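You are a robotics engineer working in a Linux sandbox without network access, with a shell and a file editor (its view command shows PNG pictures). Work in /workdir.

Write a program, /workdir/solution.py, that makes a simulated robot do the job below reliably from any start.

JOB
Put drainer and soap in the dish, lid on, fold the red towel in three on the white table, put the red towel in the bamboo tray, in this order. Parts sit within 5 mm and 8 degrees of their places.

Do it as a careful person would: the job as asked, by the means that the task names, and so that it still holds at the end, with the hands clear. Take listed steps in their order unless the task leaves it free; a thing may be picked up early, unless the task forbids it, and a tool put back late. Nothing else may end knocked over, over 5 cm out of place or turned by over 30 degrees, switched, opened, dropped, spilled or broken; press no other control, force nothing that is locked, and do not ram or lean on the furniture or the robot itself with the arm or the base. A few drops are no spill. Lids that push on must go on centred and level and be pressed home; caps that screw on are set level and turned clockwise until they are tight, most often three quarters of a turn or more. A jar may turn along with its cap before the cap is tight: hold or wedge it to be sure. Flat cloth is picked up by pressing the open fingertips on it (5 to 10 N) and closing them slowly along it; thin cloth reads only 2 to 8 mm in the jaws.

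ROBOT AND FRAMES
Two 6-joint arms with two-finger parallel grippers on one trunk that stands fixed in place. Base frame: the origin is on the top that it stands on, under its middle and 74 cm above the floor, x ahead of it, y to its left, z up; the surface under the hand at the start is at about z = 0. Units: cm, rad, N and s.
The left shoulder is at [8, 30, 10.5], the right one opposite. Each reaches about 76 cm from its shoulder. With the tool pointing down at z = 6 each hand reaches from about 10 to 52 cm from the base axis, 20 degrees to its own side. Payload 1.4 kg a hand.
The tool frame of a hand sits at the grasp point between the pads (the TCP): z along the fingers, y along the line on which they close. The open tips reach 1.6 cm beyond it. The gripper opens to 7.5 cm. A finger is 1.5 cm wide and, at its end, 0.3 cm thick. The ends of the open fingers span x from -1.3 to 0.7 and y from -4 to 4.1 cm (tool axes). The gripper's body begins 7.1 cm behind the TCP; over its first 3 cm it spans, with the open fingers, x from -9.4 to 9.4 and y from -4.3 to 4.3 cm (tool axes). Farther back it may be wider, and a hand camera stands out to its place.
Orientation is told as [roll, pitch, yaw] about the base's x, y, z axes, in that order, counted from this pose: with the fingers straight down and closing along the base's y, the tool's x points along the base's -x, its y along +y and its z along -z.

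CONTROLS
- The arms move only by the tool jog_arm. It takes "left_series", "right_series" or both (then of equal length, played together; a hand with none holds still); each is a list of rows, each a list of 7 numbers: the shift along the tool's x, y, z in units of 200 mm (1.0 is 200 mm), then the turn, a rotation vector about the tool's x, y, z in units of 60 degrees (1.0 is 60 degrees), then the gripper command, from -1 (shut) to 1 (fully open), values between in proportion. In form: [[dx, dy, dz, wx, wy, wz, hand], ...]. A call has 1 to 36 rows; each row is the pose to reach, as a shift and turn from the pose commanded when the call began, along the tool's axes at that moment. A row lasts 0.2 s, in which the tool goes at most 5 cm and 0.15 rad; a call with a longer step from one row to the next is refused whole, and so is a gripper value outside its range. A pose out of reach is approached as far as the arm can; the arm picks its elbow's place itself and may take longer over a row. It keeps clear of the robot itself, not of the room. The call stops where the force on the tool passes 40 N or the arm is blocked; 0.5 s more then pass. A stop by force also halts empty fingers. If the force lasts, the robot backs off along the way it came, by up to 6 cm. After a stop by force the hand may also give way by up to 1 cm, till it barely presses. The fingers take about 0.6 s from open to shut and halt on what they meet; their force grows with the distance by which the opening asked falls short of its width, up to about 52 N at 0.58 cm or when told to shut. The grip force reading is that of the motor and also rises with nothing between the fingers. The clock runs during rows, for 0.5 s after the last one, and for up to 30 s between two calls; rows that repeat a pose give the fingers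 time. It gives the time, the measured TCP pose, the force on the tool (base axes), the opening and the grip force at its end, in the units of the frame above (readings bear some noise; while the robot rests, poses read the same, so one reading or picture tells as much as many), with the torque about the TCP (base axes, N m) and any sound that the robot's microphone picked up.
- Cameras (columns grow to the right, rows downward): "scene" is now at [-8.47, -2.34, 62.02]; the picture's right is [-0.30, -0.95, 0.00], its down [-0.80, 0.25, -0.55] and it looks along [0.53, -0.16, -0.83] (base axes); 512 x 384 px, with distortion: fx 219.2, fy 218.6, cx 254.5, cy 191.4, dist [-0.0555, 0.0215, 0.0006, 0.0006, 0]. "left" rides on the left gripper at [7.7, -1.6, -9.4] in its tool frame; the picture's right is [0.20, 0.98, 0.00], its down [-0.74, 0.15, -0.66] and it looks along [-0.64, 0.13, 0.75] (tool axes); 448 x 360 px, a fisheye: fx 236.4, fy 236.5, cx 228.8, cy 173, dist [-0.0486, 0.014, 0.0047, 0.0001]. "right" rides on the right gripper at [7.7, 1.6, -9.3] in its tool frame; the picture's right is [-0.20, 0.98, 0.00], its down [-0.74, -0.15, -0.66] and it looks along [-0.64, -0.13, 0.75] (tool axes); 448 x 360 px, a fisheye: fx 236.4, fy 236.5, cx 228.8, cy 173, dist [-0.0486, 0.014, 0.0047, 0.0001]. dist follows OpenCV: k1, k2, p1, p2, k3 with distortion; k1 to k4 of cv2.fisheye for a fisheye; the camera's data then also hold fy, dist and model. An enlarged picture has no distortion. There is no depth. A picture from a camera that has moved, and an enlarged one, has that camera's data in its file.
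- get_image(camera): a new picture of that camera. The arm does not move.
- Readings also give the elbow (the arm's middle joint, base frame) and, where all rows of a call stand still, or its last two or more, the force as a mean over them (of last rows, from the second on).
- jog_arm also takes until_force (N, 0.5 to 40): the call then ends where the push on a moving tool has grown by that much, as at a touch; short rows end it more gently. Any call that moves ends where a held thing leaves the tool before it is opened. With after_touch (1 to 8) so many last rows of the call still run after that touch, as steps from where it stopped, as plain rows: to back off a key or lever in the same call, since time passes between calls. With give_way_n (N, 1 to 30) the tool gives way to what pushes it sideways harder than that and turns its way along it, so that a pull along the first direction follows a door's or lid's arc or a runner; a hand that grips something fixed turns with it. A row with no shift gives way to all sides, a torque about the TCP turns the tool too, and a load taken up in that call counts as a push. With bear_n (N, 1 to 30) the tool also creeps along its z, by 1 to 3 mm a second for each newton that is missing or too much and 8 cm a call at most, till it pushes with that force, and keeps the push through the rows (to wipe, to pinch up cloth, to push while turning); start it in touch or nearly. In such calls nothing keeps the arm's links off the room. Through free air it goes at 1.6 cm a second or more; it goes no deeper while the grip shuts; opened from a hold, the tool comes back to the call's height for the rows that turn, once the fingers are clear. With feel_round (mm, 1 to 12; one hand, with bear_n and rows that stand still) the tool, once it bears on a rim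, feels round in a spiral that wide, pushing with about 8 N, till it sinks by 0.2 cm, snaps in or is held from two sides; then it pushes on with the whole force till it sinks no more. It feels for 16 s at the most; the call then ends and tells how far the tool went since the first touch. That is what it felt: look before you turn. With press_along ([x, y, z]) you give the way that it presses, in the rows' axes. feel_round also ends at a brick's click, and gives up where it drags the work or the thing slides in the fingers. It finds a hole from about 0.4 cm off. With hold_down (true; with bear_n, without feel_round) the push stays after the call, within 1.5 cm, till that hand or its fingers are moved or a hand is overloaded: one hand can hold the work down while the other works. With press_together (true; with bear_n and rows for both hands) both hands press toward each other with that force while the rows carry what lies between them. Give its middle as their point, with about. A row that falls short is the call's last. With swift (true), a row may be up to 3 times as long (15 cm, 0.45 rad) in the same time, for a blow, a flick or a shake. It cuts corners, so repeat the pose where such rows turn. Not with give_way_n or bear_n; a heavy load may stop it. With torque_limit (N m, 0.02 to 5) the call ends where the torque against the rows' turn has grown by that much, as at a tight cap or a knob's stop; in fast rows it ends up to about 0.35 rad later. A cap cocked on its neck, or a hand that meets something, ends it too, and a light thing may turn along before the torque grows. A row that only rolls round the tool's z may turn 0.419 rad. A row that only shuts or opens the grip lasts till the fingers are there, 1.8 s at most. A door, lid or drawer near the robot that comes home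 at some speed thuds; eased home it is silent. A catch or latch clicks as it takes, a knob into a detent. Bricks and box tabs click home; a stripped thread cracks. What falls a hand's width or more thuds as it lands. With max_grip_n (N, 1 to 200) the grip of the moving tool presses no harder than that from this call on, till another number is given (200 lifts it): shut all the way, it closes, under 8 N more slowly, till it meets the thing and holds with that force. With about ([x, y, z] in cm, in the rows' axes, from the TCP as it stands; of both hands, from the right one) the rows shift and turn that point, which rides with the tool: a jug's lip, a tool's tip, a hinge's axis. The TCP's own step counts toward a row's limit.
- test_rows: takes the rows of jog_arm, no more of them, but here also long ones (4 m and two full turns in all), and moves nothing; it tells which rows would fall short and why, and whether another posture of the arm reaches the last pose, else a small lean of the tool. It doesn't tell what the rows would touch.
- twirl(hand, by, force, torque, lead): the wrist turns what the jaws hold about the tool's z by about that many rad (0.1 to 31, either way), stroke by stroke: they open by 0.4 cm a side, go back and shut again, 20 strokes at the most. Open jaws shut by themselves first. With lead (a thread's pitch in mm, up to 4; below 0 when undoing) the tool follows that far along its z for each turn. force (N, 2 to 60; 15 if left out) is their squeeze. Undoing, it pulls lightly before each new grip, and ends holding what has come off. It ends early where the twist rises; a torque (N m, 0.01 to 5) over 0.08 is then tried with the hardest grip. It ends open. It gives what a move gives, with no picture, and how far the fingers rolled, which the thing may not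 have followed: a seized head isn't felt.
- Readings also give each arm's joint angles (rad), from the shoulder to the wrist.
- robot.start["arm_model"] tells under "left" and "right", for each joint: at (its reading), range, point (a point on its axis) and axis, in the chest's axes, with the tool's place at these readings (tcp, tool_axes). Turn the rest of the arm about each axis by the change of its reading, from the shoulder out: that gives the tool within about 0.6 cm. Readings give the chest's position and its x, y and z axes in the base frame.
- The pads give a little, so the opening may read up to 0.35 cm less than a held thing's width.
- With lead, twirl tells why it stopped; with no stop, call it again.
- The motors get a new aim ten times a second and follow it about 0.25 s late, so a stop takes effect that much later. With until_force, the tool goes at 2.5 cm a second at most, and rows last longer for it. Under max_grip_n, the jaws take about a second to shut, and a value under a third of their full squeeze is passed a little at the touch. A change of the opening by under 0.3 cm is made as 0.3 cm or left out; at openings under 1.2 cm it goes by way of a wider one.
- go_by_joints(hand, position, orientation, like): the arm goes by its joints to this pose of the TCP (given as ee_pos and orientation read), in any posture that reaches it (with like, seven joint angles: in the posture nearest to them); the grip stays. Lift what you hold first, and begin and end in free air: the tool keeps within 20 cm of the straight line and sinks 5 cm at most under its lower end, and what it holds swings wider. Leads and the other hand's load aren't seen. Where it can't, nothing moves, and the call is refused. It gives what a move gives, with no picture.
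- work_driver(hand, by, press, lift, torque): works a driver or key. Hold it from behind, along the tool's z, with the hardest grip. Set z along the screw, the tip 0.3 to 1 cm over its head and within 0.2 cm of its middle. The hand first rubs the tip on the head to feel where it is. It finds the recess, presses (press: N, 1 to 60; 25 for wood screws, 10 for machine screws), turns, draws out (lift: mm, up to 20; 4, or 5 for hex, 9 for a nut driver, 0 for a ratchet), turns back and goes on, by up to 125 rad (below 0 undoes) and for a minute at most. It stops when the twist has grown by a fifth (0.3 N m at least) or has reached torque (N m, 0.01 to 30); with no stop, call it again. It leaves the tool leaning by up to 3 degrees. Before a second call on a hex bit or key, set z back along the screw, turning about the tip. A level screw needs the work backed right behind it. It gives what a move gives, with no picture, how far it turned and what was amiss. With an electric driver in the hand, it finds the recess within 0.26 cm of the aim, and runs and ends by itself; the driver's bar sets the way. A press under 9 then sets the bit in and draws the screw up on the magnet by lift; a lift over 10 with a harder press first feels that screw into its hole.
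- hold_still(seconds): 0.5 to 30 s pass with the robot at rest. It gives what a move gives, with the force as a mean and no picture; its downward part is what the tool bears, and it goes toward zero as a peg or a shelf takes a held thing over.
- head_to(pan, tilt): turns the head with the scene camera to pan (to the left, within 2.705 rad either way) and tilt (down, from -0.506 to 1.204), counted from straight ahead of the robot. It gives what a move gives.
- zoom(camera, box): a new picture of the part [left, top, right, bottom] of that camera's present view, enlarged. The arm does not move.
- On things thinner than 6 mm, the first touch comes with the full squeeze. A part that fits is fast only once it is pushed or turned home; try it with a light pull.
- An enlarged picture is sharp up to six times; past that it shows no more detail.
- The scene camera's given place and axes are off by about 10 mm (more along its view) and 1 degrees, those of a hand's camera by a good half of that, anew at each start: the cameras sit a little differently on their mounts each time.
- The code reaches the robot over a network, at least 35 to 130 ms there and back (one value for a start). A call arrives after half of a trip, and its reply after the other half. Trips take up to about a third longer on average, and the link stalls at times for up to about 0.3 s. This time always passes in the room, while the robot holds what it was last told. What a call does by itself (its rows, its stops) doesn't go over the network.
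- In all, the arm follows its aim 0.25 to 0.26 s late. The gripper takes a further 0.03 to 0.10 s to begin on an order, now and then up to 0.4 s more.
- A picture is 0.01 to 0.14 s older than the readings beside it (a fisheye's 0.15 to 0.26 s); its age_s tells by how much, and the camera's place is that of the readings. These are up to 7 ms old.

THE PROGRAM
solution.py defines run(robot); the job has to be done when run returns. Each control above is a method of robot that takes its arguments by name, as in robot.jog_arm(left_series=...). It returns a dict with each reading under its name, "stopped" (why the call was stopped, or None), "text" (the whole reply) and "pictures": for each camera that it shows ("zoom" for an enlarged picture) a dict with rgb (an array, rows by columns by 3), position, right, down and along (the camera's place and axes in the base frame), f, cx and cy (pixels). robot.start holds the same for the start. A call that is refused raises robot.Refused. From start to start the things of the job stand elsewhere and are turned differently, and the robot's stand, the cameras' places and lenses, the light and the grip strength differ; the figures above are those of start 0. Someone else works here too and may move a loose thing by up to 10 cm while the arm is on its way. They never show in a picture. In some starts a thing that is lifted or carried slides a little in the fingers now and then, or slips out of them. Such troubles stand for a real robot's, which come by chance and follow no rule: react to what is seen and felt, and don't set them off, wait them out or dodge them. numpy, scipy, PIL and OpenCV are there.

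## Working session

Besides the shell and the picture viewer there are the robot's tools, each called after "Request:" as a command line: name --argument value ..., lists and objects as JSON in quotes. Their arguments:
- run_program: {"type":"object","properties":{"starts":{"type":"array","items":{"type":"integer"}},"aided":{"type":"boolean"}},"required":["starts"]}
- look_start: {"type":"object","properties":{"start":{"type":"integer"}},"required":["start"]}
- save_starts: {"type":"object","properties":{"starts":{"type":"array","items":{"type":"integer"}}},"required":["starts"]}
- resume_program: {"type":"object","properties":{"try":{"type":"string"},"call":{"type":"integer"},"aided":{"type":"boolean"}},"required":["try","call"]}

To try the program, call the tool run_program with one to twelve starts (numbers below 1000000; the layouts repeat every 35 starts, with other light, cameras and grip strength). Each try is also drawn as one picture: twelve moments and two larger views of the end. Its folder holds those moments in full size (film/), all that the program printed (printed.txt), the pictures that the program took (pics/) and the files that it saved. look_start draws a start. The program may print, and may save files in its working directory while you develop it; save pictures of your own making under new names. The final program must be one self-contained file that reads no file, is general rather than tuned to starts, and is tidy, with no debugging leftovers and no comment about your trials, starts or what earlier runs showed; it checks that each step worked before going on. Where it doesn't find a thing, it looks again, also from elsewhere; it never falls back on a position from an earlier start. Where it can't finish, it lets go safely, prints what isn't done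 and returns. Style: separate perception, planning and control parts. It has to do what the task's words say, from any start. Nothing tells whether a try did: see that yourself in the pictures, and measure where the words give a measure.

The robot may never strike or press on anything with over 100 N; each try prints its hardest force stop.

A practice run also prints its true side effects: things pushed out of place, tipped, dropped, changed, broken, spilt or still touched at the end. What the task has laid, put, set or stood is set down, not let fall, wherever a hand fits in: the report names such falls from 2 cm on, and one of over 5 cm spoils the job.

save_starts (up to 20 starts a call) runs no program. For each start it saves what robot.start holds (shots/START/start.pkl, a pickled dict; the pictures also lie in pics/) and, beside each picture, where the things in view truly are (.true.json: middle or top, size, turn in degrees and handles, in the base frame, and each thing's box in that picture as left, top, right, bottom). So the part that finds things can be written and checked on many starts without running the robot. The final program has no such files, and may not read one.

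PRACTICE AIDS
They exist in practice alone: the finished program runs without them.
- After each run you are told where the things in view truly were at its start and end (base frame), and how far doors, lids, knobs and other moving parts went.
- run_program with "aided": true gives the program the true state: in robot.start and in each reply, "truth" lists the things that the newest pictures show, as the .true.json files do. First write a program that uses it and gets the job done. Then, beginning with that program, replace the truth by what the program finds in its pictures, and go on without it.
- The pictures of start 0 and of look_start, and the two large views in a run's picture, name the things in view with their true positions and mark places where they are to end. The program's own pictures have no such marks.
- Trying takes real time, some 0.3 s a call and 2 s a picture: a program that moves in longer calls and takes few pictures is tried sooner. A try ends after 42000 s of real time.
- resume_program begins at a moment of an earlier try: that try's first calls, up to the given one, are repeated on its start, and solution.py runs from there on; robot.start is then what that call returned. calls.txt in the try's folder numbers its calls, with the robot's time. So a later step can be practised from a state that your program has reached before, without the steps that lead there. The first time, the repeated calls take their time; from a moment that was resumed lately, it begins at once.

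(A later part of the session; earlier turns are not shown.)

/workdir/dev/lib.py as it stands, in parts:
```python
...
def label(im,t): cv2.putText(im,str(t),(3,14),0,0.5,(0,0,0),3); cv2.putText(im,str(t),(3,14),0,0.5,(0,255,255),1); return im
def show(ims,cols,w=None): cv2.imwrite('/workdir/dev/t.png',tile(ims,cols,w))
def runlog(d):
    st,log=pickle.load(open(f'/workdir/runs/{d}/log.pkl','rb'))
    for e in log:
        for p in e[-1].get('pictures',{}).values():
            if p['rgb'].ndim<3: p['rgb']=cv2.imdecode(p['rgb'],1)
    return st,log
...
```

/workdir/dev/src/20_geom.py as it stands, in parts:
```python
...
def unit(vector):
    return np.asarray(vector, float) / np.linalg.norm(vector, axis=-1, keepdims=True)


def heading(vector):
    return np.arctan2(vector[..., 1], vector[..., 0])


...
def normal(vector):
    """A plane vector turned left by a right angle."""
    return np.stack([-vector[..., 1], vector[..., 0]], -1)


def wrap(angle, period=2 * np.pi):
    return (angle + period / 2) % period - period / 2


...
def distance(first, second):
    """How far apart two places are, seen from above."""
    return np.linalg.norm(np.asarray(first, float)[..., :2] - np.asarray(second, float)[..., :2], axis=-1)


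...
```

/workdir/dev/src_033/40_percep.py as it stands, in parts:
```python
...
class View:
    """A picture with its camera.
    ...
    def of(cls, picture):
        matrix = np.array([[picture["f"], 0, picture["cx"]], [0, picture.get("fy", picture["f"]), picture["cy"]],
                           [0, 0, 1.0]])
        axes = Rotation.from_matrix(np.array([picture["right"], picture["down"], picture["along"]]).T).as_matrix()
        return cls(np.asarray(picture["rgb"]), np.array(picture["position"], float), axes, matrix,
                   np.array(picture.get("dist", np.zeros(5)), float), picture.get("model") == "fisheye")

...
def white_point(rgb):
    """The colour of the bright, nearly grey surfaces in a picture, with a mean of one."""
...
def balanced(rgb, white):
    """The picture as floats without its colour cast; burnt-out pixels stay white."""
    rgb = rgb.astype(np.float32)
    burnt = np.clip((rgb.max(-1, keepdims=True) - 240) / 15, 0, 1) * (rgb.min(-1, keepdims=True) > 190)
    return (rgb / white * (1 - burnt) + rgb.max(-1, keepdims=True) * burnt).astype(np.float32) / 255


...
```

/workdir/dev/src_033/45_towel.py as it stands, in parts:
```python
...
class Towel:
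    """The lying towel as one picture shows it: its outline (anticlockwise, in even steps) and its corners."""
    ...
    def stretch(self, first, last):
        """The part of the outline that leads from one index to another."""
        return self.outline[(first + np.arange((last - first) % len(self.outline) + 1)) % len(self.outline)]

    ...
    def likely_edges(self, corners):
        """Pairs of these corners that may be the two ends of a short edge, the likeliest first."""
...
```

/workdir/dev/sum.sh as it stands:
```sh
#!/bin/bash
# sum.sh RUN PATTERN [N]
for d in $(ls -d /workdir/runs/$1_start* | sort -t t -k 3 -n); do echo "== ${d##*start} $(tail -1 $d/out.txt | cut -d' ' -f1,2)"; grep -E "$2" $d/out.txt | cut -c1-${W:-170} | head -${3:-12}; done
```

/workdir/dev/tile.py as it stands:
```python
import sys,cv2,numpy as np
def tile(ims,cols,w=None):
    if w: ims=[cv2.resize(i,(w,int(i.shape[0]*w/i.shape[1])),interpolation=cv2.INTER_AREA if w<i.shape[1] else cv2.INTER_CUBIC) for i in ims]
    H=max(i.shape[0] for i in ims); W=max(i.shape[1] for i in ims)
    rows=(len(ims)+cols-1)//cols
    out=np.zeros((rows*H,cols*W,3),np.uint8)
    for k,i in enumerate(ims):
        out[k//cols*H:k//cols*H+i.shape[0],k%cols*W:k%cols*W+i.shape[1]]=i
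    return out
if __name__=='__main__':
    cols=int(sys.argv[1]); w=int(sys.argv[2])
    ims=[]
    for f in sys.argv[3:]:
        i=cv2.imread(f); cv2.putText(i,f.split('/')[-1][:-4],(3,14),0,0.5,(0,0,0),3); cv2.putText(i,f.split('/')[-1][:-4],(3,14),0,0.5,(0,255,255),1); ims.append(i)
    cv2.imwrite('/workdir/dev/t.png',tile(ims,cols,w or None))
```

Request:
run_program --starts '[525,526,527,528,529,530,531,532,533,534,535,536]'

```text
start 525: the program ran to its end; ended at 264 s after 206 calls; force stops 0; side effects: none; picture: runs/034_start525/film.png
truly, at the start (base frame, cm): teal soap dish middle [36.2, -34.8, 0.7], turned 57.0 degrees; slatted soap drainer middle [46.4, -19.6, 0.7], turned 160.0 degrees; purple soap bar middle [35.4, -11.2, 1.0], turned -110.0 degrees; teal china lid middle [18.6, -16.9, 3.2], turned -149.0 degrees; red towel middle [43.0, 4.0, 1.8], its own corners [[56.0, 10.4, 0.3], [40.1, 10.7, 0.3], [22.4, 2.6, 0.5], [48.8, -9.4, 0.3]], 33% lying open; white table top [31.8, 7.7, 0.0], turned 76.0 degrees; bamboo tray inside top [47.2, 46.7, 0.6], turned 97.0 degrees; bamboo tray middle [47.2, 46.7, 1.4], turned 97.0 degrees
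truly, at the end (base frame, cm): teal soap dish middle [36.2, -34.8, 0.7], turned 57.0 degrees; teal china lid middle [36.0, -34.8, 3.7], turned -123.0 degrees; red towel middle [47.6, 46.0, 1.4], its own corners [[62.7, 54.0, 1.1], [33.0, 54.6, 0.9], [32.9, 37.9, 0.9], [62.1, 38.0, 0.9]], 36% lying open; white table top [31.8, 7.7, 0.0], turned 76.0 degrees; bamboo tray inside top [47.4, 46.7, 0.6], turned 93.0 degrees
The job is done.

start 526: the program ran to its end; ended at 287 s after 233 calls; force stops 0; side effects: none; picture: runs/034_start526/film.png
truly, at the start (base frame, cm): teal soap dish middle [29.5, -15.7, 0.7], turned 160.0 degrees; slatted soap drainer middle [28.7, 4.7, 0.7], turned 119.0 degrees; purple soap bar middle [47.3, -7.7, 1.0], turned 30.0 degrees; teal china lid middle [14.7, 13.3, 3.2], turned -87.0 degrees; red towel middle [52.7, 8.2, 2.0], its own corners [[66.3, 2.8, 0.7], [55.3, 14.6, 0.3], [37.9, 21.7, 1.7], [48.6, -3.7, 0.3]], 29% lying open; white table top [45.7, 22.0, 0.0], turned 32.0 degrees; bamboo tray inside top [78.5, 42.1, 0.6], turned 44.0 degrees; bamboo tray middle [78.5, 42.1, 1.4], turned 44.0 degrees
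truly, at the end (base frame, cm): teal soap dish middle [29.6, -16.0, 0.7], turned 162.0 degrees; teal china lid middle [29.9, -16.0, 3.7], turned -18.0 degrees; red towel middle [79.2, 42.0, 1.5], its own corners [[95.1, 37.3, 1.1], [74.6, 58.2, 1.7], [65.0, 49.1, 0.9], [83.4, 26.6, 0.9]], 36% lying open; white table top [45.7, 22.0, 0.0], turned 32.0 degrees; bamboo tray inside top [78.2, 43.4, 0.6], turned 46.0 degrees
The job is done.

start 527: the program ran to its end; ended at 295 s after 206 calls; force stops 0; side effects: none; picture: runs/034_start527/film.png
truly, at the start (base frame, cm): teal soap dish middle [20.4, -21.2, 0.7], turned -87.0 degrees; slatted soap drainer middle [21.9, 5.6, 0.7], turned 129.0 degrees; purple soap bar middle [42.7, -1.4, 1.0], turned -75.0 degrees; teal china lid middle [10.0, -7.6, 3.2], turned -128.0 degrees; red towel middle [35.0, 20.1, 2.0], its own corners [[46.5, 28.5, 2.3], [32.3, 26.8, 0.3], [16.9, 23.0, 4.4], [39.8, 7.5, 0.3]], 29% lying open; white table top [27.0, 24.4, 0.0], turned 56.0 degrees; bamboo tray inside top [55.7, 54.8, 0.6], turned 52.0 degrees; bamboo tray middle [55.7, 54.8, 1.4], turned 52.0 degrees
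truly, at the end (base frame, cm): teal soap dish middle [19.6, -21.3, 0.7], turned -87.0 degrees; teal china lid middle [19.6, -21.4, 3.7], turned -87.0 degrees; red towel middle [55.8, 54.8, 1.6], its own corners [[71.9, 51.0, 3.3], [48.9, 69.4, 1.8], [39.7, 55.8, 0.9], [64.2, 41.5, 0.9]], 34% lying open; white table top [27.0, 24.4, 0.0], turned 56.0 degrees; bamboo tray inside top [56.0, 55.2, 0.6], turned 54.0 degrees
The job is done.

start 528: the program ran to its end; ended at 351 s after 290 calls; force stops 1, the hardest at 40 N; side effects: none; picture: runs/034_start528/film.png
truly, at the start (base frame, cm): teal soap dish middle [30.4, -19.6, 0.7], turned 174.0 degrees; slatted soap drainer middle [43.7, -16.0, 0.7], turned 56.0 degrees; purple soap bar middle [50.6, -0.8, 1.0], turned -154.0 degrees; teal china lid middle [48.5, -35.7, 3.2], turned 175.0 degrees; red towel middle [35.9, 7.8, 2.0], its own corners [[48.0, 16.0, 0.9], [32.0, 13.4, 0.3], [16.5, 4.5, 2.7], [43.4, -2.6, 0.3]], 29% lying open; white table top [24.8, 5.7, 0.0], turned 89.0 degrees; bamboo tray inside top [37.3, 33.7, 0.6], turned 97.0 degrees; bamboo tray middle [37.3, 33.7, 1.4], turned 97.0 degrees
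truly, at the end (base frame, cm): teal soap dish middle [30.2, -19.0, 0.7], turned 175.0 degrees; teal china lid middle [30.1, -18.9, 3.7], turned 175.0 degrees; red towel middle [36.7, 32.8, 1.5], its own corners [[51.1, 41.5, 2.6], [21.8, 38.9, 1.6], [23.1, 22.0, 0.9], [51.5, 26.0, 0.9]], 37% lying open; white table top [24.8, 5.7, 0.0], turned 89.0 degrees; bamboo tray inside top [36.7, 33.3, 0.6], turned 94.0 degrees; bamboo tray middle [36.7, 33.3, 1.4], turned 94.0 degrees
The job is done.

start 529: the program ran to its end; ended at 283 s after 213 calls; force stops 0; side effects: none; picture: runs/034_start529/film.png
truly, at the start (base frame, cm): teal soap dish middle [34.1, -27.7, 0.7], turned 71.0 degrees; slatted soap drainer middle [32.9, -40.6, 0.7], turned -3.0 degrees; purple soap bar middle [48.1, -9.6, 1.0], turned 65.0 degrees; teal china lid middle [17.7, -12.4, 3.2], turned -131.0 degrees; red towel middle [34.2, 5.8, 2.0], its own corners [[47.5, 10.2, 0.8], [32.1, 12.5, 0.3], [25.8, 12.1, 3.2], [38.1, -6.6, 0.3]], 27% lying open; white table top [26.8, 7.5, 0.0], turned 76.0 degrees; bamboo tray inside top [36.1, 45.9, 0.6], turned 88.0 degrees; bamboo tray middle [36.1, 45.9, 1.4], turned 88.0 degrees
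truly, at the end (base frame, cm): teal soap dish middle [34.7, -27.8, 0.7], turned 72.0 degrees; teal china lid middle [34.8, -27.6, 3.7], turned -108.0 degrees; red towel middle [36.7, 46.1, 1.6], its own corners [[52.3, 52.3, 2.0], [23.0, 54.7, 2.0], [22.2, 37.7, 0.9], [50.0, 38.7, 2.7]], 34% lying open; white table top [26.8, 7.5, 0.0], turned 76.0 degrees; bamboo tray inside top [36.4, 45.6, 0.6], turned 87.0 degrees
The job is done.

start 530: the program ran to its end; ended at 316 s after 260 calls; force stops 0; side effects: none; picture: runs/034_start530/film.png
truly, at the start (base frame, cm): teal soap dish middle [21.1, -16.4, 0.7], turned 158.0 degrees; slatted soap drainer middle [41.8, -44.5, 0.7], turned -177.0 degrees; purple soap bar middle [36.4, -21.0, 1.0], turned -88.0 degrees; teal china lid middle [50.3, -22.2, 3.2], turned 103.0 degrees; red towel middle [35.7, 5.6, 2.0], its own corners [[49.5, 8.9, 0.4], [34.1, 12.3, 0.3], [28.0, 11.3, 3.3], [37.4, -7.2, 0.3]], 26% lying open; white table top [30.7, 6.9, 0.0], turned 77.0 degrees; bamboo tray inside top [40.4, 37.5, 0.6], turned 59.0 degrees; bamboo tray middle [40.4, 37.5, 1.4], turned 59.0 degrees
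truly, at the end (base frame, cm): teal soap dish middle [20.9, -16.4, 0.7], turned 158.0 degrees; teal china lid middle [20.7, -16.4, 3.7], turned 158.0 degrees; red towel middle [41.9, 38.3, 1.6], its own corners [[58.3, 36.9, 0.9], [33.4, 52.4, 1.3], [25.5, 37.3, 0.9], [49.6, 24.3, 0.9]], 34% lying open; white table top [30.7, 6.9, 0.0], turned 77.0 degrees; bamboo tray inside top [41.4, 37.6, 0.6], turned 58.0 degrees; bamboo tray middle [41.4, 37.6, 1.4], turned 58.0 degrees
The job is done.

start 531: the program ran to its end; ended at 325 s after 262 calls; force stops 0; side effects: none; picture: runs/034_start531/film.png
truly, at the start (base frame, cm): teal soap dish middle [23.3, -24.7, 0.7], turned 15.0 degrees; slatted soap drainer middle [37.9, -11.5, 0.7], turned -37.0 degrees; purple soap bar middle [50.6, 2.7, 1.0], turned 177.0 degrees; teal china lid middle [19.2, -0.2, 3.2], turned 144.0 degrees; red towel middle [32.6, 15.6, 1.9], its own corners [[47.0, 16.3, 0.9], [33.4, 22.8, 0.3], [13.4, 22.6, 0.3], [31.3, 3.1, 0.3]], 31% lying open; white table top [25.2, 21.0, 0.0], turned 59.0 degrees; bamboo tray inside top [43.1, 44.3, 0.6], turned 58.0 degrees; bamboo tray middle [43.1, 44.3, 1.4], turned 58.0 degrees
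truly, at the end (base frame, cm): teal soap dish middle [23.5, -24.8, 0.7], turned 15.0 degrees; teal china lid middle [23.7, -24.9, 3.7], turned -165.0 degrees; red towel middle [45.3, 44.5, 1.7], its own corners [[61.6, 42.4, 1.9], [36.8, 57.6, 2.7], [30.2, 46.7, 2.0], [52.7, 31.3, 0.9]], 34% lying open; white table top [25.2, 21.0, 0.0], turned 59.0 degrees; bamboo tray inside top [43.8, 44.2, 0.6], turned 56.0 degrees
The job is done.

start 532: the program ran to its end; ended at 293 s after 217 calls; force stops 0; side effects: none; picture: runs/034_start532/film.png
truly, at the start (base frame, cm): teal soap dish middle [39.5, -22.0, 0.7], turned 25.0 degrees; slatted soap drainer middle [41.2, -43.0, 0.7], turned 160.0 degrees; purple soap bar middle [53.1, -18.9, 1.0], turned 2.0 degrees; teal china lid middle [21.5, -33.6, 3.2], turned -57.0 degrees; red towel middle [34.9, -0.7, 2.0], its own corners [[47.7, 5.5, 1.0], [32.0, 5.6, 0.3], [24.2, 4.8, 2.4], [38.8, -12.7, 0.3]], 26% lying open; white table top [30.5, -0.2, 0.0], turned 87.0 degrees; bamboo tray inside top [38.9, 30.7, 0.6], turned 80.0 degrees; bamboo tray middle [38.9, 30.7, 1.4], turned 80.0 degrees
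truly, at the end (base frame, cm): teal soap dish middle [39.7, -22.6, 0.7], turned 24.0 degrees; teal china lid middle [39.8, -22.6, 3.7], turned 24.0 degrees; red towel middle [40.2, 31.1, 1.5], its own corners [[56.2, 34.3, 2.9], [27.8, 41.9, 1.6], [24.6, 25.8, 2.0], [52.7, 20.1, 0.9]], 34% lying open; white table top [30.5, -0.2, 0.0], turned 87.0 degrees; bamboo tray inside top [39.5, 31.0, 0.6], turned 79.0 degrees; bamboo tray middle [39.5, 31.0, 1.4], turned 79.0 degrees
The job is done.

start 533: the program ran to its end; ended at 280 s after 232 calls; force stops 0; side effects: none; picture: runs/034_start533/film.png
truly, at the start (base frame, cm): teal soap dish middle [40.0, -35.6, 0.7], turned -63.0 degrees; slatted soap drainer middle [49.4, -17.3, 0.7], turned -95.0 degrees; purple soap bar middle [54.0, 3.2, 1.0], turned 107.0 degrees; teal china lid middle [19.5, -17.6, 3.2], turned 128.0 degrees; red towel middle [39.3, -0.1, 1.9], its own corners [[50.4, 9.5, 0.9], [34.7, 5.7, 0.3], [20.3, -6.9, 0.3], [48.5, -10.8, 0.3]], 33% lying open; white table top [29.0, 10.5, 0.0], turned 88.0 degrees; bamboo tray inside top [37.2, 37.8, 0.6], turned 90.0 degrees; bamboo tray middle [37.2, 37.8, 1.4], turned 90.0 degrees
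truly, at the end (base frame, cm): teal soap dish middle [40.5, -35.3, 0.7], turned -63.0 degrees; teal china lid middle [40.6, -35.5, 3.7], turned 117.0 degrees; red towel middle [37.1, 37.8, 1.7], its own corners [[52.6, 43.2, 3.6], [23.7, 47.1, 2.6], [22.3, 29.7, 0.9], [51.0, 32.6, 1.7]], 34% lying open; white table top [29.0, 10.5, 0.0], turned 88.0 degrees; bamboo tray inside top [37.3, 38.1, 0.6], turned 88.0 degrees; bamboo tray middle [37.3, 38.1, 1.4], turned 88.0 degrees
The job is done.

start 534: the program ran to its end; ended at 293 s after 226 calls; force stops 0; side effects: none; picture: runs/034_start534/film.png
truly, at the start (base frame, cm): teal soap dish middle [41.8, -15.7, 0.7], turned 109.0 degrees; slatted soap drainer middle [50.6, -37.3, 0.7], turned 159.0 degrees; purple soap bar middle [55.2, -19.0, 1.0], turned 115.0 degrees; teal china lid middle [25.2, -30.7, 3.2], turned -128.0 degrees; red towel middle [34.5, 7.0, 2.0], its own corners [[43.5, 17.7, 0.3], [29.3, 11.6, 0.3], [24.9, 7.8, 3.2], [45.0, -2.6, 0.3]], 28% lying open; white table top [28.2, 8.1, 0.0], turned 92.0 degrees; bamboo tray inside top [34.6, 44.5, 0.6], turned 87.0 degrees; bamboo tray middle [34.6, 44.5, 1.4], turned 87.0 degrees
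truly, at the end (base frame, cm): teal soap dish middle [42.1, -15.5, 0.7], turned 109.0 degrees; teal china lid middle [42.3, -15.4, 3.7], turned -71.0 degrees; red towel middle [35.4, 45.5, 1.5], its own corners [[51.3, 52.0, 2.5], [21.9, 54.1, 1.2], [20.6, 36.0, 0.9], [49.5, 39.4, 0.9]], 36% lying open; white table top [28.2, 8.1, 0.0], turned 92.0 degrees; bamboo tray inside top [35.3, 44.9, 0.6], turned 89.0 degrees
The job is done.

start 535: the program ran to its end; ended at 847 s after 497 calls; force stops 0; side effects: none; picture: runs/034_start535/film.png
truly, at the start (base frame, cm): teal soap dish middle [48.6, -33.4, 0.7], turned -10.0 degrees; slatted soap drainer middle [56.7, -14.0, 0.7], turned 60.0 degrees; purple soap bar middle [52.5, 6.5, 1.0], turned -20.0 degrees; teal china lid middle [25.7, -23.4, 3.2], turned -7.0 degrees; red towel middle [33.5, 8.6, 1.9], its own corners [[41.0, 21.0, 0.5], [27.5, 12.1, 0.3], [16.9, -1.7, 2.8], [44.5, 2.0, 0.3]], 28% lying open; white table top [25.1, 8.1, 0.0], turned 100.0 degrees; bamboo tray inside top [31.0, 43.9, 0.6], turned 109.0 degrees; bamboo tray middle [31.0, 43.9, 1.4], turned 109.0 degrees; succulent middle [8.0, -56.8, 5.3], turned 100.0 degrees
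truly, at the end (base frame, cm): teal soap dish middle [49.1, -33.0, 0.7], turned 1.0 degrees; teal china lid middle [49.3, -32.9, 3.7], turned 1.0 degrees; red towel middle [30.9, 45.0, 1.5], its own corners [[14.9, 48.7, 1.2], [42.1, 57.8, 0.9], [47.2, 42.9, 2.8], [19.5, 33.1, 2.5]], 34% lying open; white table top [25.1, 8.1, 0.0], turned 100.0 degrees; bamboo tray inside top [30.9, 44.1, 0.6], turned 110.0 degrees; bamboo tray middle [30.9, 44.1, 1.4], turned 110.0 degrees
The job is done.

start 536: the program ran to its end; ended at 290 s after 220 calls; force stops 0; side effects: none; picture: runs/034_start536/film.png
truly, at the start (base frame, cm): teal soap dish middle [34.6, -25.5, 0.7], turned 72.0 degrees; slatted soap drainer middle [49.2, -49.5, 0.7], turned -12.0 degrees; purple soap bar middle [45.3, -29.5, 1.0], turned -122.0 degrees; teal china lid middle [28.7, -46.7, 3.2], turned 32.0 degrees; red towel middle [35.5, -2.6, 2.0], its own corners [[44.3, 8.5, 0.7], [30.2, 1.8, 0.3], [24.2, -3.8, 3.5], [45.8, -10.3, 0.3]], 28% lying open; white table top [29.1, -3.2, 0.0], turned 84.0 degrees; bamboo tray inside top [37.8, 25.1, 0.6], turned 81.0 degrees; bamboo tray middle [37.8, 25.1, 1.4], turned 81.0 degrees; succulent middle [-5.5, -60.7, 5.3], turned 84.0 degrees
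truly, at the end (base frame, cm): teal soap dish middle [34.6, -25.5, 0.7], turned 72.0 degrees; teal china lid middle [34.7, -25.6, 3.7], turned 72.0 degrees; red towel middle [38.5, 26.1, 1.7], its own corners [[54.5, 30.1, 3.3], [25.4, 35.5, 1.2], [23.8, 18.3, 0.9], [51.9, 19.5, 0.9]], 34% lying open; white table top [29.1, -3.2, 0.0], turned 84.0 degrees; bamboo tray inside top [38.0, 25.2, 0.6], turned 81.0 degrees; bamboo tray middle [38.0, 25.2, 1.4], turned 81.0 degrees
The job is done.
```

```bash
cd /workdir/dev && W=200 ./sum.sh 034 'failed|FAILED|CRASH|LAG| ! |nudge ' 14; ls ../runs/034_start525 ../runs/034_start525/film
```

```text
== 525 206 263s/935
== 526 233 286s/1155
76 62s/174 failed the lid is not where it should be
131 139s/473 ! jog_arm  [right hand out of reach, approached as far as the arm can: row 9 (row 9: joint 6 at its end (1 is at the shoulder); short by 0.9 cm and 0.087 rad)]
132 139s/475 ! jog_arm  [right hand out of reach, approached as far as the arm can: row 1 (row 1: joint 6 at its end (1 is at the shoulder); short by 1.0 cm and 0.07 rad)]
133 140s/476 ! jog_arm  [right hand out of reach, approached as far as the arm can: row 1 (row 1: joint 6 at its end (1 is at the shoulder); short by 2.1 cm and 0.122 rad)]
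== 527 206 293s/1073
== 528 290 350s/1356
21 19s/51 ! jog_arm stopped in row 6 (right hand): the held thing left the tool; the commanded pose is now the measured one 
21 19s/51 failed carrying the drainer was cut short
37 27s/78 nudge drainer right 0.00 [6.13,-5.14,0.0]
42 38s/97 ! jog_arm stopped in row 12 (right hand): the force on the tool passed its limit at 40 N (the readings are from after th 
== 529 213 281s/1090
44 34s/92 failed the soap is not where it should be
== 530 260 315s/1147
20 13s/39 failed the drainer is not where it should be
== 531 262 324s/1161
84 70s/168 failed the soap cannot be lined up
168 176s/514 ! jog_arm  [right hand out of reach, approached as far as the arm can: row 10 (row 10: joint 6 at its end (1 is at the shoulder); short by 0.8 cm and 0.052 rad)]
169 177s/517 ! jog_arm  [right hand out of reach, approached as far as the arm can: row 1 (row 1: joint 6 at its end (1 is at the shoulder); short by 2.0 cm and 0.105 rad)]
== 532 217 291s/1104
== 533 232 278s/976
== 534 226 292s/1159
== 535 497 846s/3529
65 46s/125 ! jog_arm stopped in row 1 (right hand): the held thing left the tool; the commanded pose is now the measured one 
65 46s/125 failed carrying the soap was cut short
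== 536 220 288s/1040
../runs/034_start525:
101_towel.jpg
120_towel.jpg
145_towel.jpg
163_towel.jpg
183_towel.jpg
204_towel.jpg
calls.txt
film
film.png
log.pkl
out.txt
pics
printed.txt
solution.py

../runs/034_start525/film:
00_0s.png
01_28s.png
02_34s.png
03_59s.png
04_80s.png
05_113s.png
06_153s.png
07_178s.png
08_216s.png
09_255s.png
10_263s.png
11_264s.png
```

View /workdir/runs/034_start525/film.png

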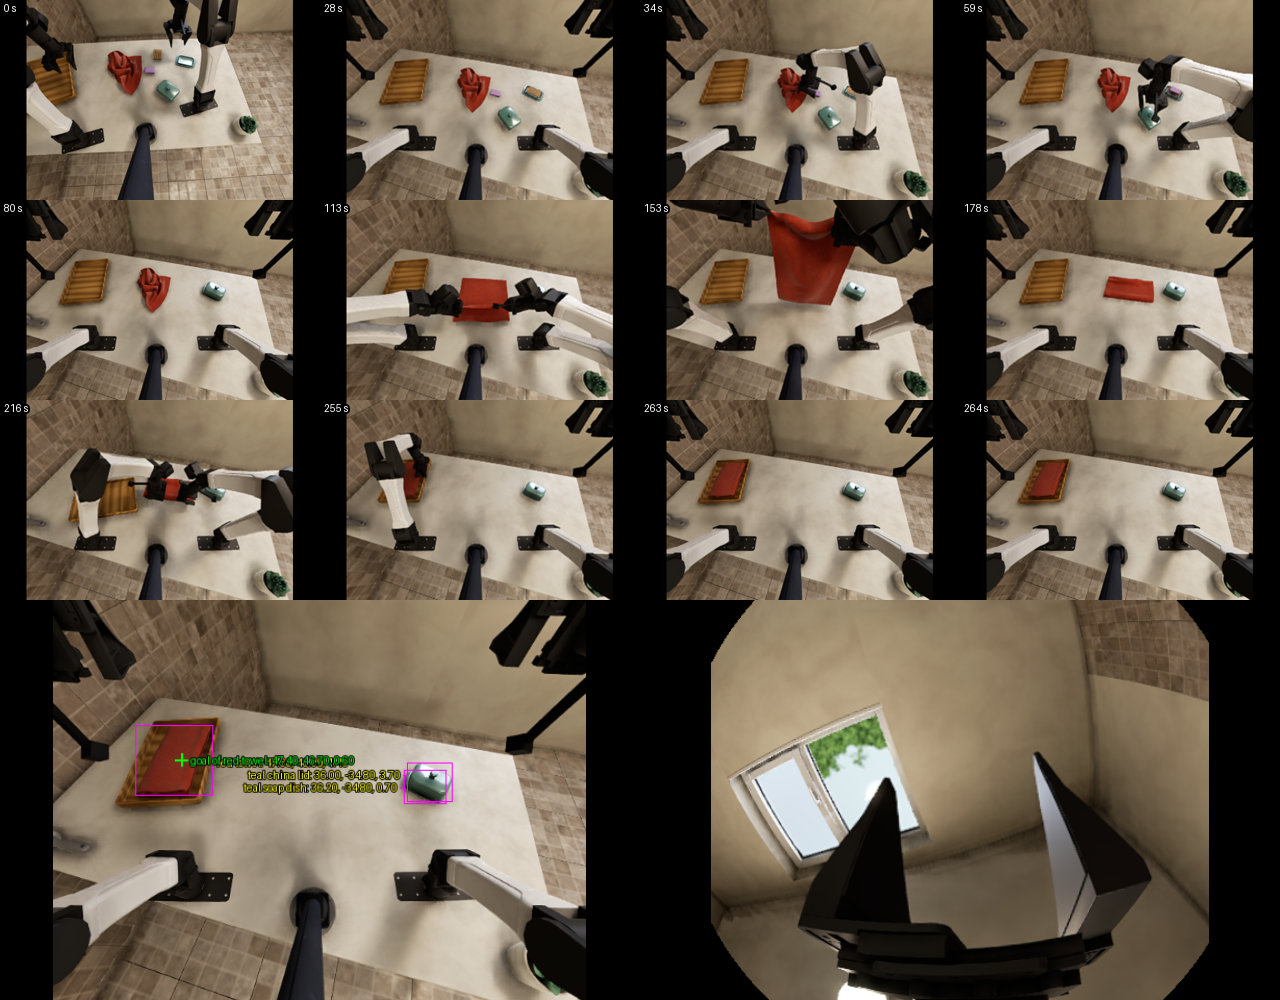

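```bash
cd /workdir/dev && cat > t52.py <<'E'
exec(open('/workdir/dev/lib.py').read())
ims=[]
for d in sorted(glob.glob(f'/workdir/runs/{sys.argv[1]}_start*')):
    fs=sorted(glob.glob(d+'/*_towel.jpg'))
    for f in (fs[-3],fs[-1]): ims.append(label(cv2.imread(f),d.split('start')[-1]))
show(ims,6,300)
E
python3 t52.py 034; cp t.png t2.png; python3 - <<'E'
exec(open('/workdir/dev/lib.py').read())
show([label(cv2.imread(f),f[-13:-10]) for f in sorted(glob.glob('/workdir/runs/034_start535/*_towel.jpg'))],6,300)
E
grep -E 'pinch|lifted|aimed|site|slide|lower' ../runs/034_start535/out.txt | cut -c1-150 | uniq -f2 | head -70
```

```text
171 132s/347 spread site [46.0,0.0,0.0] 0.13
171 132s/357 pinch left [42.47,3.3] 0.22 0.38
172 147s/380 pinch right [20.37,-1.04] 0.09 0.09
175 154s/394 aimed left [0.45,-0.85] 0.96
176 154s/396 aimed right [-1.18,-0.65] 0.76
179 159s/422 lifted {left:0.24,right:0.32}
191 189s/575 spread site [46.0,0.0,0.0] 0.13
191 189s/579 pinch left [42.34,4.26] 0.13 0.13
194 199s/593 aimed left [0.37,0.47] 0.95
197 205s/620 lifted {left:0.40}
207 226s/717 spread site [46.0,0.0,0.0] 0.13
207 226s/722 pinch left [48.94,2.85] 0.31 0.73
210 235s/733 aimed left [0.44,-0.15] 0.95
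213 245s/788 lifted {left:0.60}
223 267s/879 spread site [46.0,0.0,0.0] 0.13
223 267s/883 pinch left [49.34,2.03] 0.61 1.64
224 275s/892 pinch right [32.04,4.1] 0.41 0.65
227 282s/902 aimed left [-2.31,-0.37] 0.59
228 282s/903 aimed right [0.37,-0.33] 0.95
231 293s/969 lifted {left:0.28,right:0.36}
243 324s/1221 spread site [46.0,0.0,0.0] 0.13
243 324s/1224 pinch left [12.18,12.51] 0.09 0.05
246 333s/1240 aimed left [0.03,-0.45] 0.82
249 339s/1292 lifted {left:0.94}
259 361s/1479 spread site [46.0,0.0,0.0] 0.13
259 361s/1482 pinch left [41.89,-1.9] 0.41 0.56
260 370s/1495 pinch right [32.21,-11.6] 0.31 0.46
263 374s/1503 aimed left [-1.08,1.73] 0.79
264 374s/1504 aimed right [-0.23,-0.13] 0.74
267 381s/1549 lifted {left:0.38,right:0.44}
278 406s/1665 spread site [46.0,0.0,0.0] 0.13
278 406s/1667 pinch right [33.69,-2.22] 0.09 0.05
281 415s/1679 aimed right [-0.03,-1.53] 0.96
284 421s/1701 lifted {right:0.40}
294 440s/1782 spread site [46.0,0.0,0.0] 0.13
294 440s/1785 pinch left [51.93,8.76] 0.41 0.66
295 449s/1793 pinch right [36.05,-2.3] 0.09 0.05
298 453s/1800 aimed left [-1.58,0.34] 0.88
299 453s/1801 aimed right [-2.21,-0.26] 0.68
302 464s/1868 lifted {left:0.52,right:0.40}
313 489s/1975 spread site [46.0,0.0,0.0] 0.13
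313 489s/1978 pinch left [17.06,-9.2] 0.09 0.05
316 498s/1989 aimed left [0.47,-1.53] 0.91
319 504s/2019 lifted {left:0.64}
329 525s/2120 spread site [46.0,0.0,0.0] 0.13
329 525s/2123 pinch left [40.56,5.42] 0.51 0.91
330 533s/2131 pinch right [32.35,-3.53] 0.41 0.64
333 537s/2136 aimed left [-1.04,0.77] 0.95
334 537s/2137 aimed right [-0.83,-0.73] 0.95
337 543s/2165 lifted {left:0.44,right:0.36}
348 567s/2261 spread site [46.0,0.0,0.0] 0.13
348 567s/2264 pinch left [45.05,10.49] 0.41 0.56
349 576s/2277 pinch right [40.16,-5.28] 0.22 0.31
352 580s/2283 aimed left [-0.98,0.35] 0.88
353 580s/2284 aimed right [-0.63,-0.73] 0.97
356 586s/2316 lifted {left:0.62,right:0.40}
367 611s/2444 spread site [46.0,0.0,0.0] 0.13
367 611s/2447 pinch left [46.26,6.08] 0.51 0.78
368 619s/2458 pinch right [45.15,-6.41] 0.51 0.87
371 623s/2464 aimed left [-0.76,0.91] 0.84
372 623s/2465 aimed right [-0.93,-0.93] 0.95
375 630s/2506 lifted {left:0.48,right:0.36}
386 655s/2618 spread site [46.0,0.0,0.0] 0.13
386 655s/2621 pinch left [43.37,14.77] 0.13 0.13
387 663s/2630 pinch right [40.78,-8.12] 0.09 0.05
390 667s/2637 aimed left [0.25,0.87] 0.95
391 667s/2638 aimed right [-0.43,-0.73] 0.96
394 674s/2685 lifted {left:0.40,right:0.40}
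405 698s/2805 spread site [46.0,0.0,0.0] 0.13
405 698s/2809 fold site [30.0,-6.0,-0.17] 2.63
```

View /workdir/dev/t2.png

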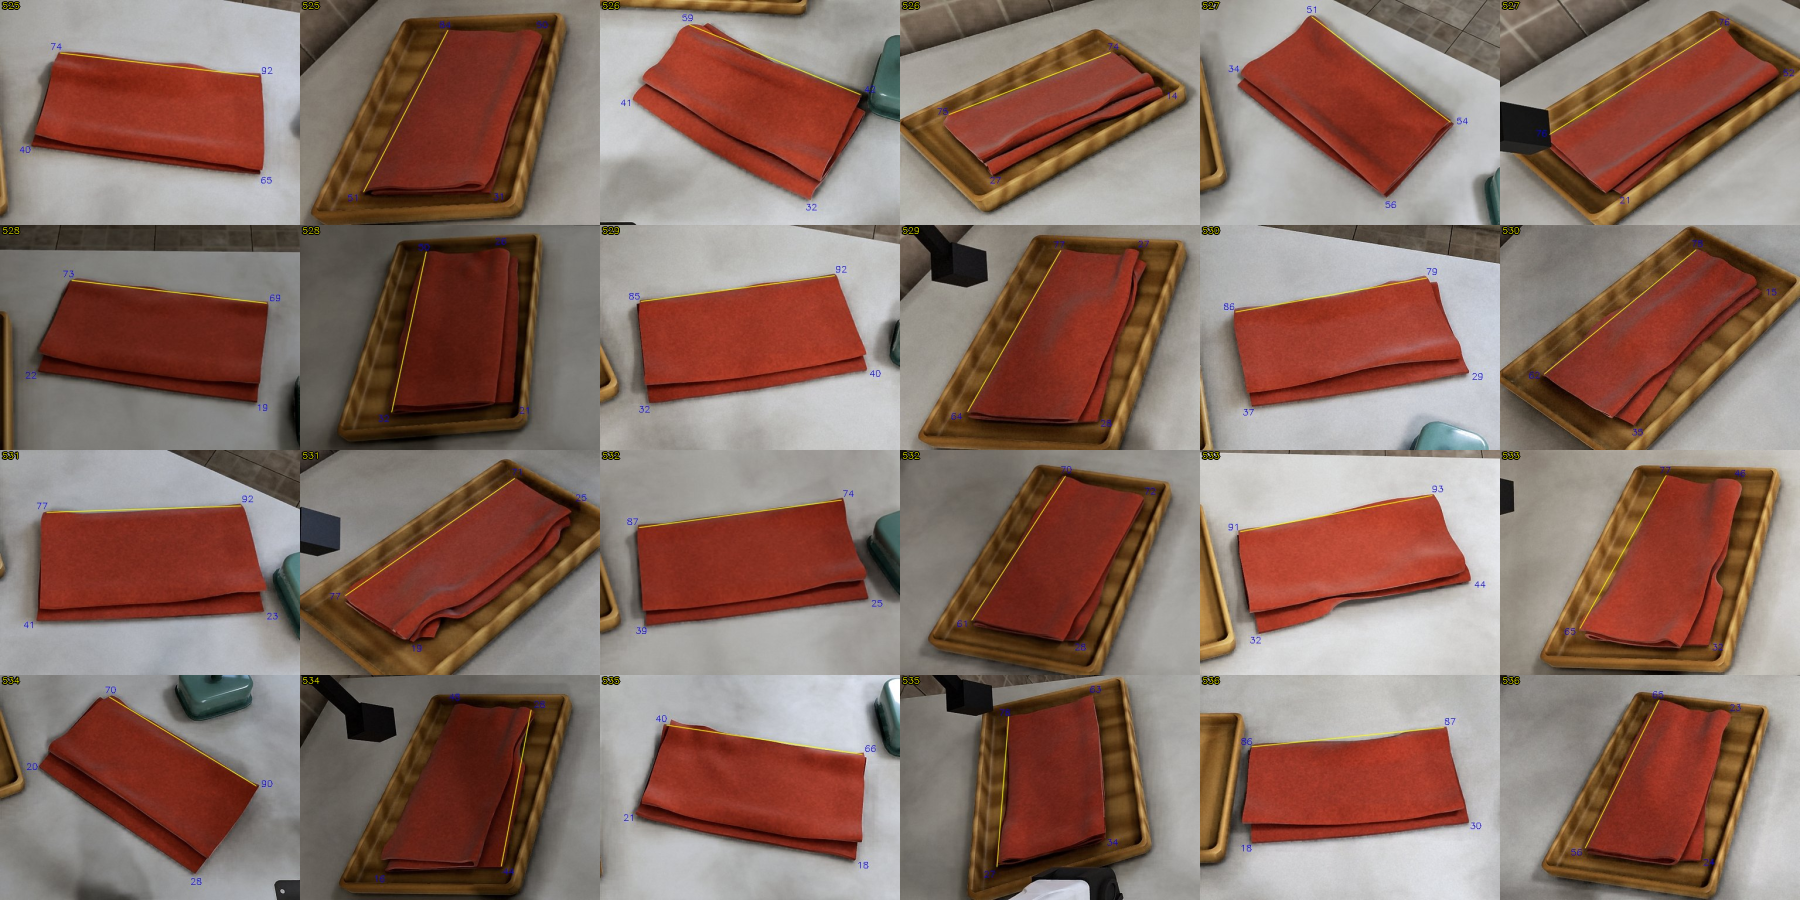

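View /workdir/dev/t.png

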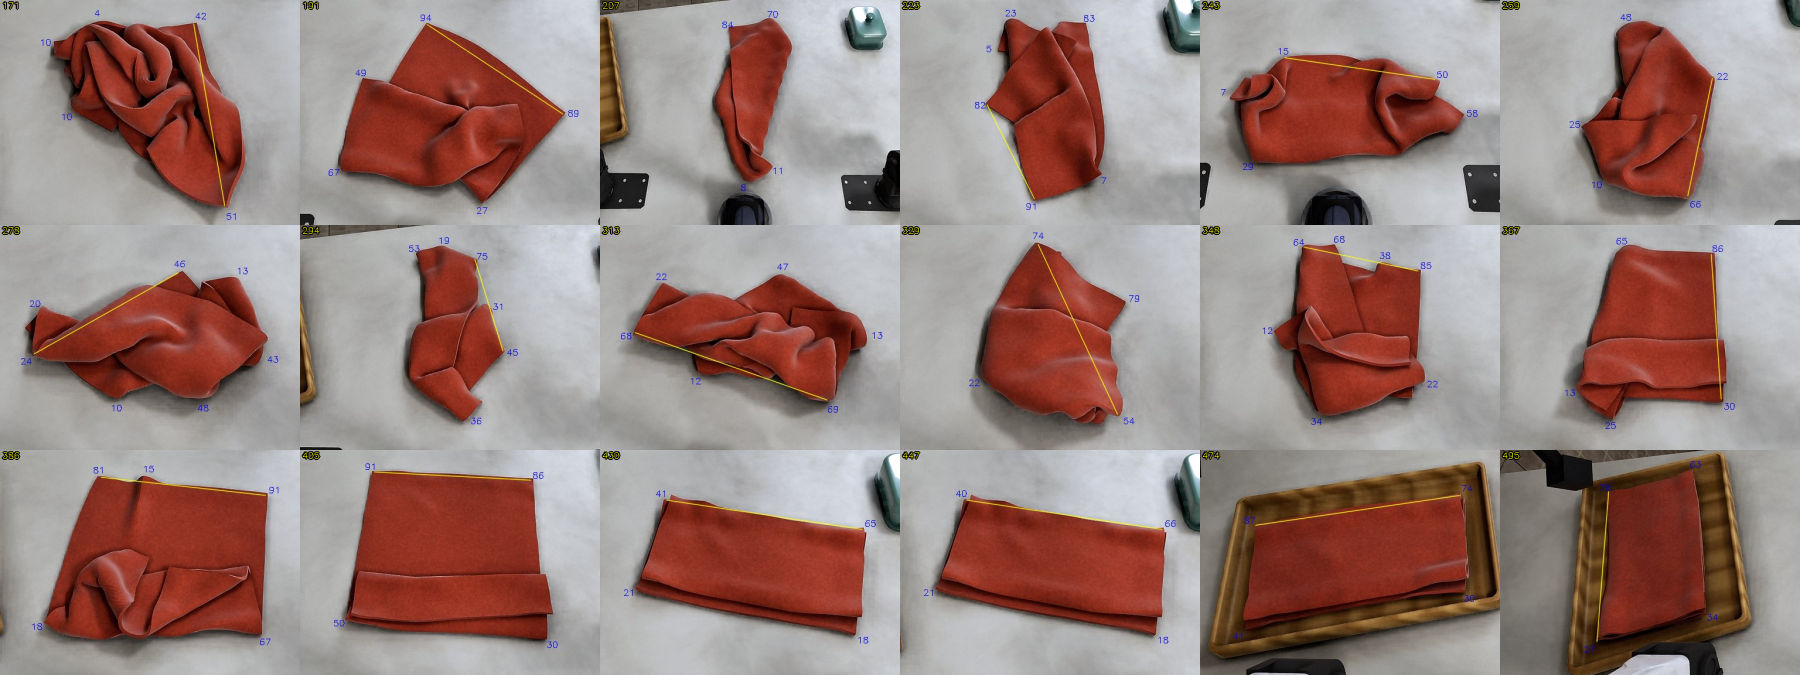

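```bash
cd /workdir/dev && cat t50.py; python3 t50.py 030 032 | cut -c1-220; grep -E '^(171|191) ' ../runs/034_start535/out.txt; grep -h -E ' towel .*True' ../runs/034_start*/out.txt | cut -c1-100 | awk 'NR%4==1'
```

```text
exec(open('/workdir/dev/lib.py').read())
for R in sys.argv[1:]:
  for d in sorted(glob.glob('/workdir/runs/%s_start*'%R)):
    site=None; edges=[]
    for l in open(d+'/out.txt'):
        w=l.split()
        if ' fold site ' in l: site=np.array(eval(w[4])); c=w[5]; edges=[]
        if ' lower edge ' in l: edges.append(np.array(eval(w[5])))
        if ' towel [' in l: box=eval(w[3])
        if ' T look ' in l and site is not None and edges:
            C=np.array(eval(w[4])); e=edges[-1]; L=(C[:,:2]-e[:2])@turn_about(2,e[2])[:2,:2]
            a,b=sorted([L[:2],L[2:]],key=lambda x:x[:,0].mean()); a,b=(x[np.argsort(-x[:,1])] for x in (a,b))
            print(d[-3:],site,c,'turn %d'%np.degrees(e[2]-site[2]),'bottom',a[:,0].round(1),'top',b[:,0].round(1),'side %.1f'%(b[:,1].mean()-a[:,1].mean()),'box %.1f %.1f'%tuple(box[2:]),w[5],len(edges)); site=None
t36 [24.   16.   -0.52] 3.13 turn -4 bottom [0.  0.1] top [13.6 17.6] side 0.8 box 32.2 18.0 0.37 2
t40 [ 32.   -10.     0.17] 2.89 turn 0 bottom [0.1 0.2] top [16.6 17.9] side 1.3 box 31.5 18.8 0.39 2
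t44 [24.   6.  -0.7] 3.12 turn 1 bottom [-0.1  0. ] top [16.6 14. ] side -1.0 box 30.9 17.6 0.37 2
t47 [32.    4.   -0.35] 3.31 turn 2 bottom [0.1 0.2] top [16.8 16.1] side 0.3 box 30.7 18.1 0.37 2
t49 [24.   26.   -0.17] 2.90 turn 9 bottom [0.1 1.6] top [13.5 14.7] side 0.5 box 30.9 19.1 0.37 3
t52 [30.   -4.    0.17] 2.51 turn 3 bottom [-0.1  0. ] top [16.7 16.4] side -0.4 box 31.1 18.4 0.38 2
t54 [28. -8.  0.] 2.34 turn 2 bottom [ 1.3 -0. ] top [15.2 15.2] side -1.1 box 31.6 17.4 0.36 2
t56 [ 30.   -10.     0.17] 2.28 turn 0 bottom [-0.  -0.1] top [16.6 16.5] side 0.1 box 30.9 17.9 0.37 2
t59 [ 28.   -16.     0.17] 1.32 turn -1 bottom [0.  0.2] top [15.6 16.8] side -0.6 box 31.4 17.6 0.37 2
t61 [34.    0.   -0.17] 5.25 turn -9 bottom [-0.1  0. ] top [12.9 13.9] side 0.7 box 31.2 18.6 0.35 2
t66 [22.   24.   -0.35] 3.78 turn -5 bottom [-0.  -0.1] top [16.3 12.3] side -0.4 box 30.9 16.8 0.35 2
t68 [24.   6.  -0.7] 3.54 turn 0 bottom [-0.2  0.2] top [16.6 15. ] side -0.2 box 31.3 17.5 0.36 2
t70 [32.   -4.   -0.17] 2.68 turn 2 bottom [0.2 0.2] top [16.5 15.5] side 0.4 box 31.0 18.1 0.36 2
t72 [30.   6.  -0.7] 3.51 turn -3 bottom [-0.   0.1] top [16.2 14.3] side -0.2 box 31.1 17.7 0.35 2
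t73 [38.  2.  0.] 3.85 turn -1 bottom [0.2 0. ] top [16.7 16.3] side 0.0 box 30.7 18.6 0.34 2
t74 [28.   -4.    0.17] 2.63 turn 0 bottom [0.1 0.2] top [16.1 17.1] side -0.1 box 30.5 17.7 0.37 2
t76 [28.   4.  -0.7] 2.80 turn 0 bottom [2.  1.7] top [15.3 12.5] side -0.4 box 32.1 17.2 0.34 2
t77 [22.  -6.   0.7] 2.89 turn 6 bottom [0. 0.] top [14.1 16.7] side 1.0 box 32.1 17.6 0.36 2
t78 [ 28.   -10.     0.17] 2.07 turn 10 bottom [0.2 0.4] top [16.8 13.7] side -1.6 box 30.8 18.6 0.37 2
t80 [30.   -8.    0.17] 2.59 turn 1 bottom [ 0.  -0.2] top [14.4 16.3] side 0.2 box 30.9 17.7 0.36 2
t81 [34. -6.  0.] 2.95 turn 0 bottom [0.2 0.2] top [15.9 17.3] side 0.1 box 31.3 18.9 0.37 2
t83 [20.   6.  -0.7] 3.69 turn -4 bottom [ 0. -0.] top [16.2 14.1] side -0.5 box 30.7 16.4 0.34 2
t85 [24.   24.   -0.35] 3.62 turn -1 bottom [-0.  0.] top [17.8 14.9] side -1.3 box 31.7 18.2 0.39 2
171 132s/346 towel [[31.39,7.32],0.37,31.33,19.25] 405.19 0 False
171 132s/347 spread site [46.0,0.0,0.0] 0.13
171 132s/348 spread site [46.0,0.0,0.0] 0.13
171 132s/357 pinch left [42.47,3.3] 0.22 0.38
191 189s/574 towel [[24.67,2.86],2.44,31.28,29.37] 695.69 0 False
191 189s/575 spread site [46.0,0.0,0.0] 0.13
191 189s/576 spread site [46.0,0.0,0.0] 0.13
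191 189s/577 spread site [46.0,0.0,0.0] 0.13
191 189s/579 pinch left [42.34,4.26] 0.13 0.13
145 178s/620 towel [[39.59,-7.87],1.42,30.31,17.66] 511.94 1 True
166 204s/740 towel [[26.99,7.29],1.06,32.09,18.09] 523.72 0 True
144 198s/671 towel [[37.31,4.39],0.85,31.57,18.36] 513.16 0 True
228 264s/892 towel [[43.3,3.91],1.40,30.60,18.01] 529.31 1 True
154 197s/713 towel [[37.28,-1.77],1.76,30.52,17.92] 524.53 1 True
199 232s/776 towel [[43.04,-6.33],1.80,31.42,18.78] 541.44 1 True
219 262s/806 towel [[29.92,-2.54],1.63,30.90,17.85] 519.97 1 True
174 231s/770 towel [[39.95,-0.23],1.73,30.90,18.25] 530.44 1 True
185 217s/698 towel [[43.11,-4.41],1.84,31.29,17.94] 509.66 1 True
430 752s/3080 towel [[37.69,-8.87],1.35,30.72,18.45] 532.91 0 True
158 199s/673 towel [[39.64,4.06],1.70,31.18,18.20] 523.12 1 True
```

```bash
cd /workdir/dev && python3 - <<'E'
exec(open('/workdir/dev/lib.py').read())
st,log=runlog('034_start535')
print([ (n,name,kw.get('camera')) for n,name,kw,r in log[168:192]])
ims=[]
for n in (171,175,176,191):
    p=list(log[n-1][3]['pictures'].values())[0]; ims.append(label(np.ascontiguousarray(p['rgb'][...,::-1]),n))
v=View.of(log[190][3]['pictures']['zoom']); v.rgb=balanced(v.rgb,white_point(v.rgb)); tw=Towel(v,(30,0))
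for c in tw.corners: print(c)
first,second=tw.likely_edges(tw.corners)[0]
along = unit(second.tip - first.tip)
print(distance(first.tip,second.tip),np.abs((tw.stretch(first.index, second.index) - first.tip) @ normal(along)).max(),wrap(first.inward - heading(along) - np.pi / 4),wrap(second.inward - heading(-along) + np.pi / 4))
for f in sorted(glob.glob('/workdir/runs/034_start535/film/*'))[1:5]: ims.append(label(cv2.imread(f),f[-10:]))
show(ims,4,450)
E
```

```text
[(169, 'zoom', 'scene'), (170, 'get_image', 'scene'), (171, 'zoom', 'scene'), (172, 'jog_arm', None), (173, 'jog_arm', None), (174, 'jog_arm', None), (175, 'get_image', 'left'), (176, 'get_image', 'right'), (177, 'jog_arm', None), (178, 'jog_arm', None), (179, 'jog_arm', None), (180, 'jog_arm', None), (181, 'jog_arm', None), (182, 'jog_arm', None), (183, 'jog_arm', None), (184, 'jog_arm', None), (185, 'jog_arm', None), (186, 'jog_arm', None), (187, 'get_image', 'scene'), (188, 'zoom', 'scene'), (189, 'zoom', 'scene'), (190, 'get_image', 'scene'), (191, 'zoom', 'scene'), (192, 'jog_arm', None)]
Corner(tip=array([42.75,  4.68]), inward=np.float64(3.4683162010914423), quality=np.float64(0.9200076358841737), index=np.int64(57))
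Corner(tip=array([30.82, 14.85]), inward=np.float64(3.8054996423329728), quality=np.float64(0.4655767106888633), index=np.int64(93))
Corner(tip=array([15.68, 16.13]), inward=np.float64(-0.8247207245919973), quality=np.float64(0.6709152798526509), index=np.int64(124))
Corner(tip=array([11.03, -4.27]), inward=np.float64(-0.01738110049220165), quality=np.float64(0.2648092226532132), index=np.int64(169))
Corner(tip=array([ 24.81, -17.24]), inward=np.float64(1.5592630416417075), quality=np.float64(0.8820113077393463), index=np.int64(207))
28.328839597160716 2.078770667093062 -0.11134158963204932 0.22691524302278943
```

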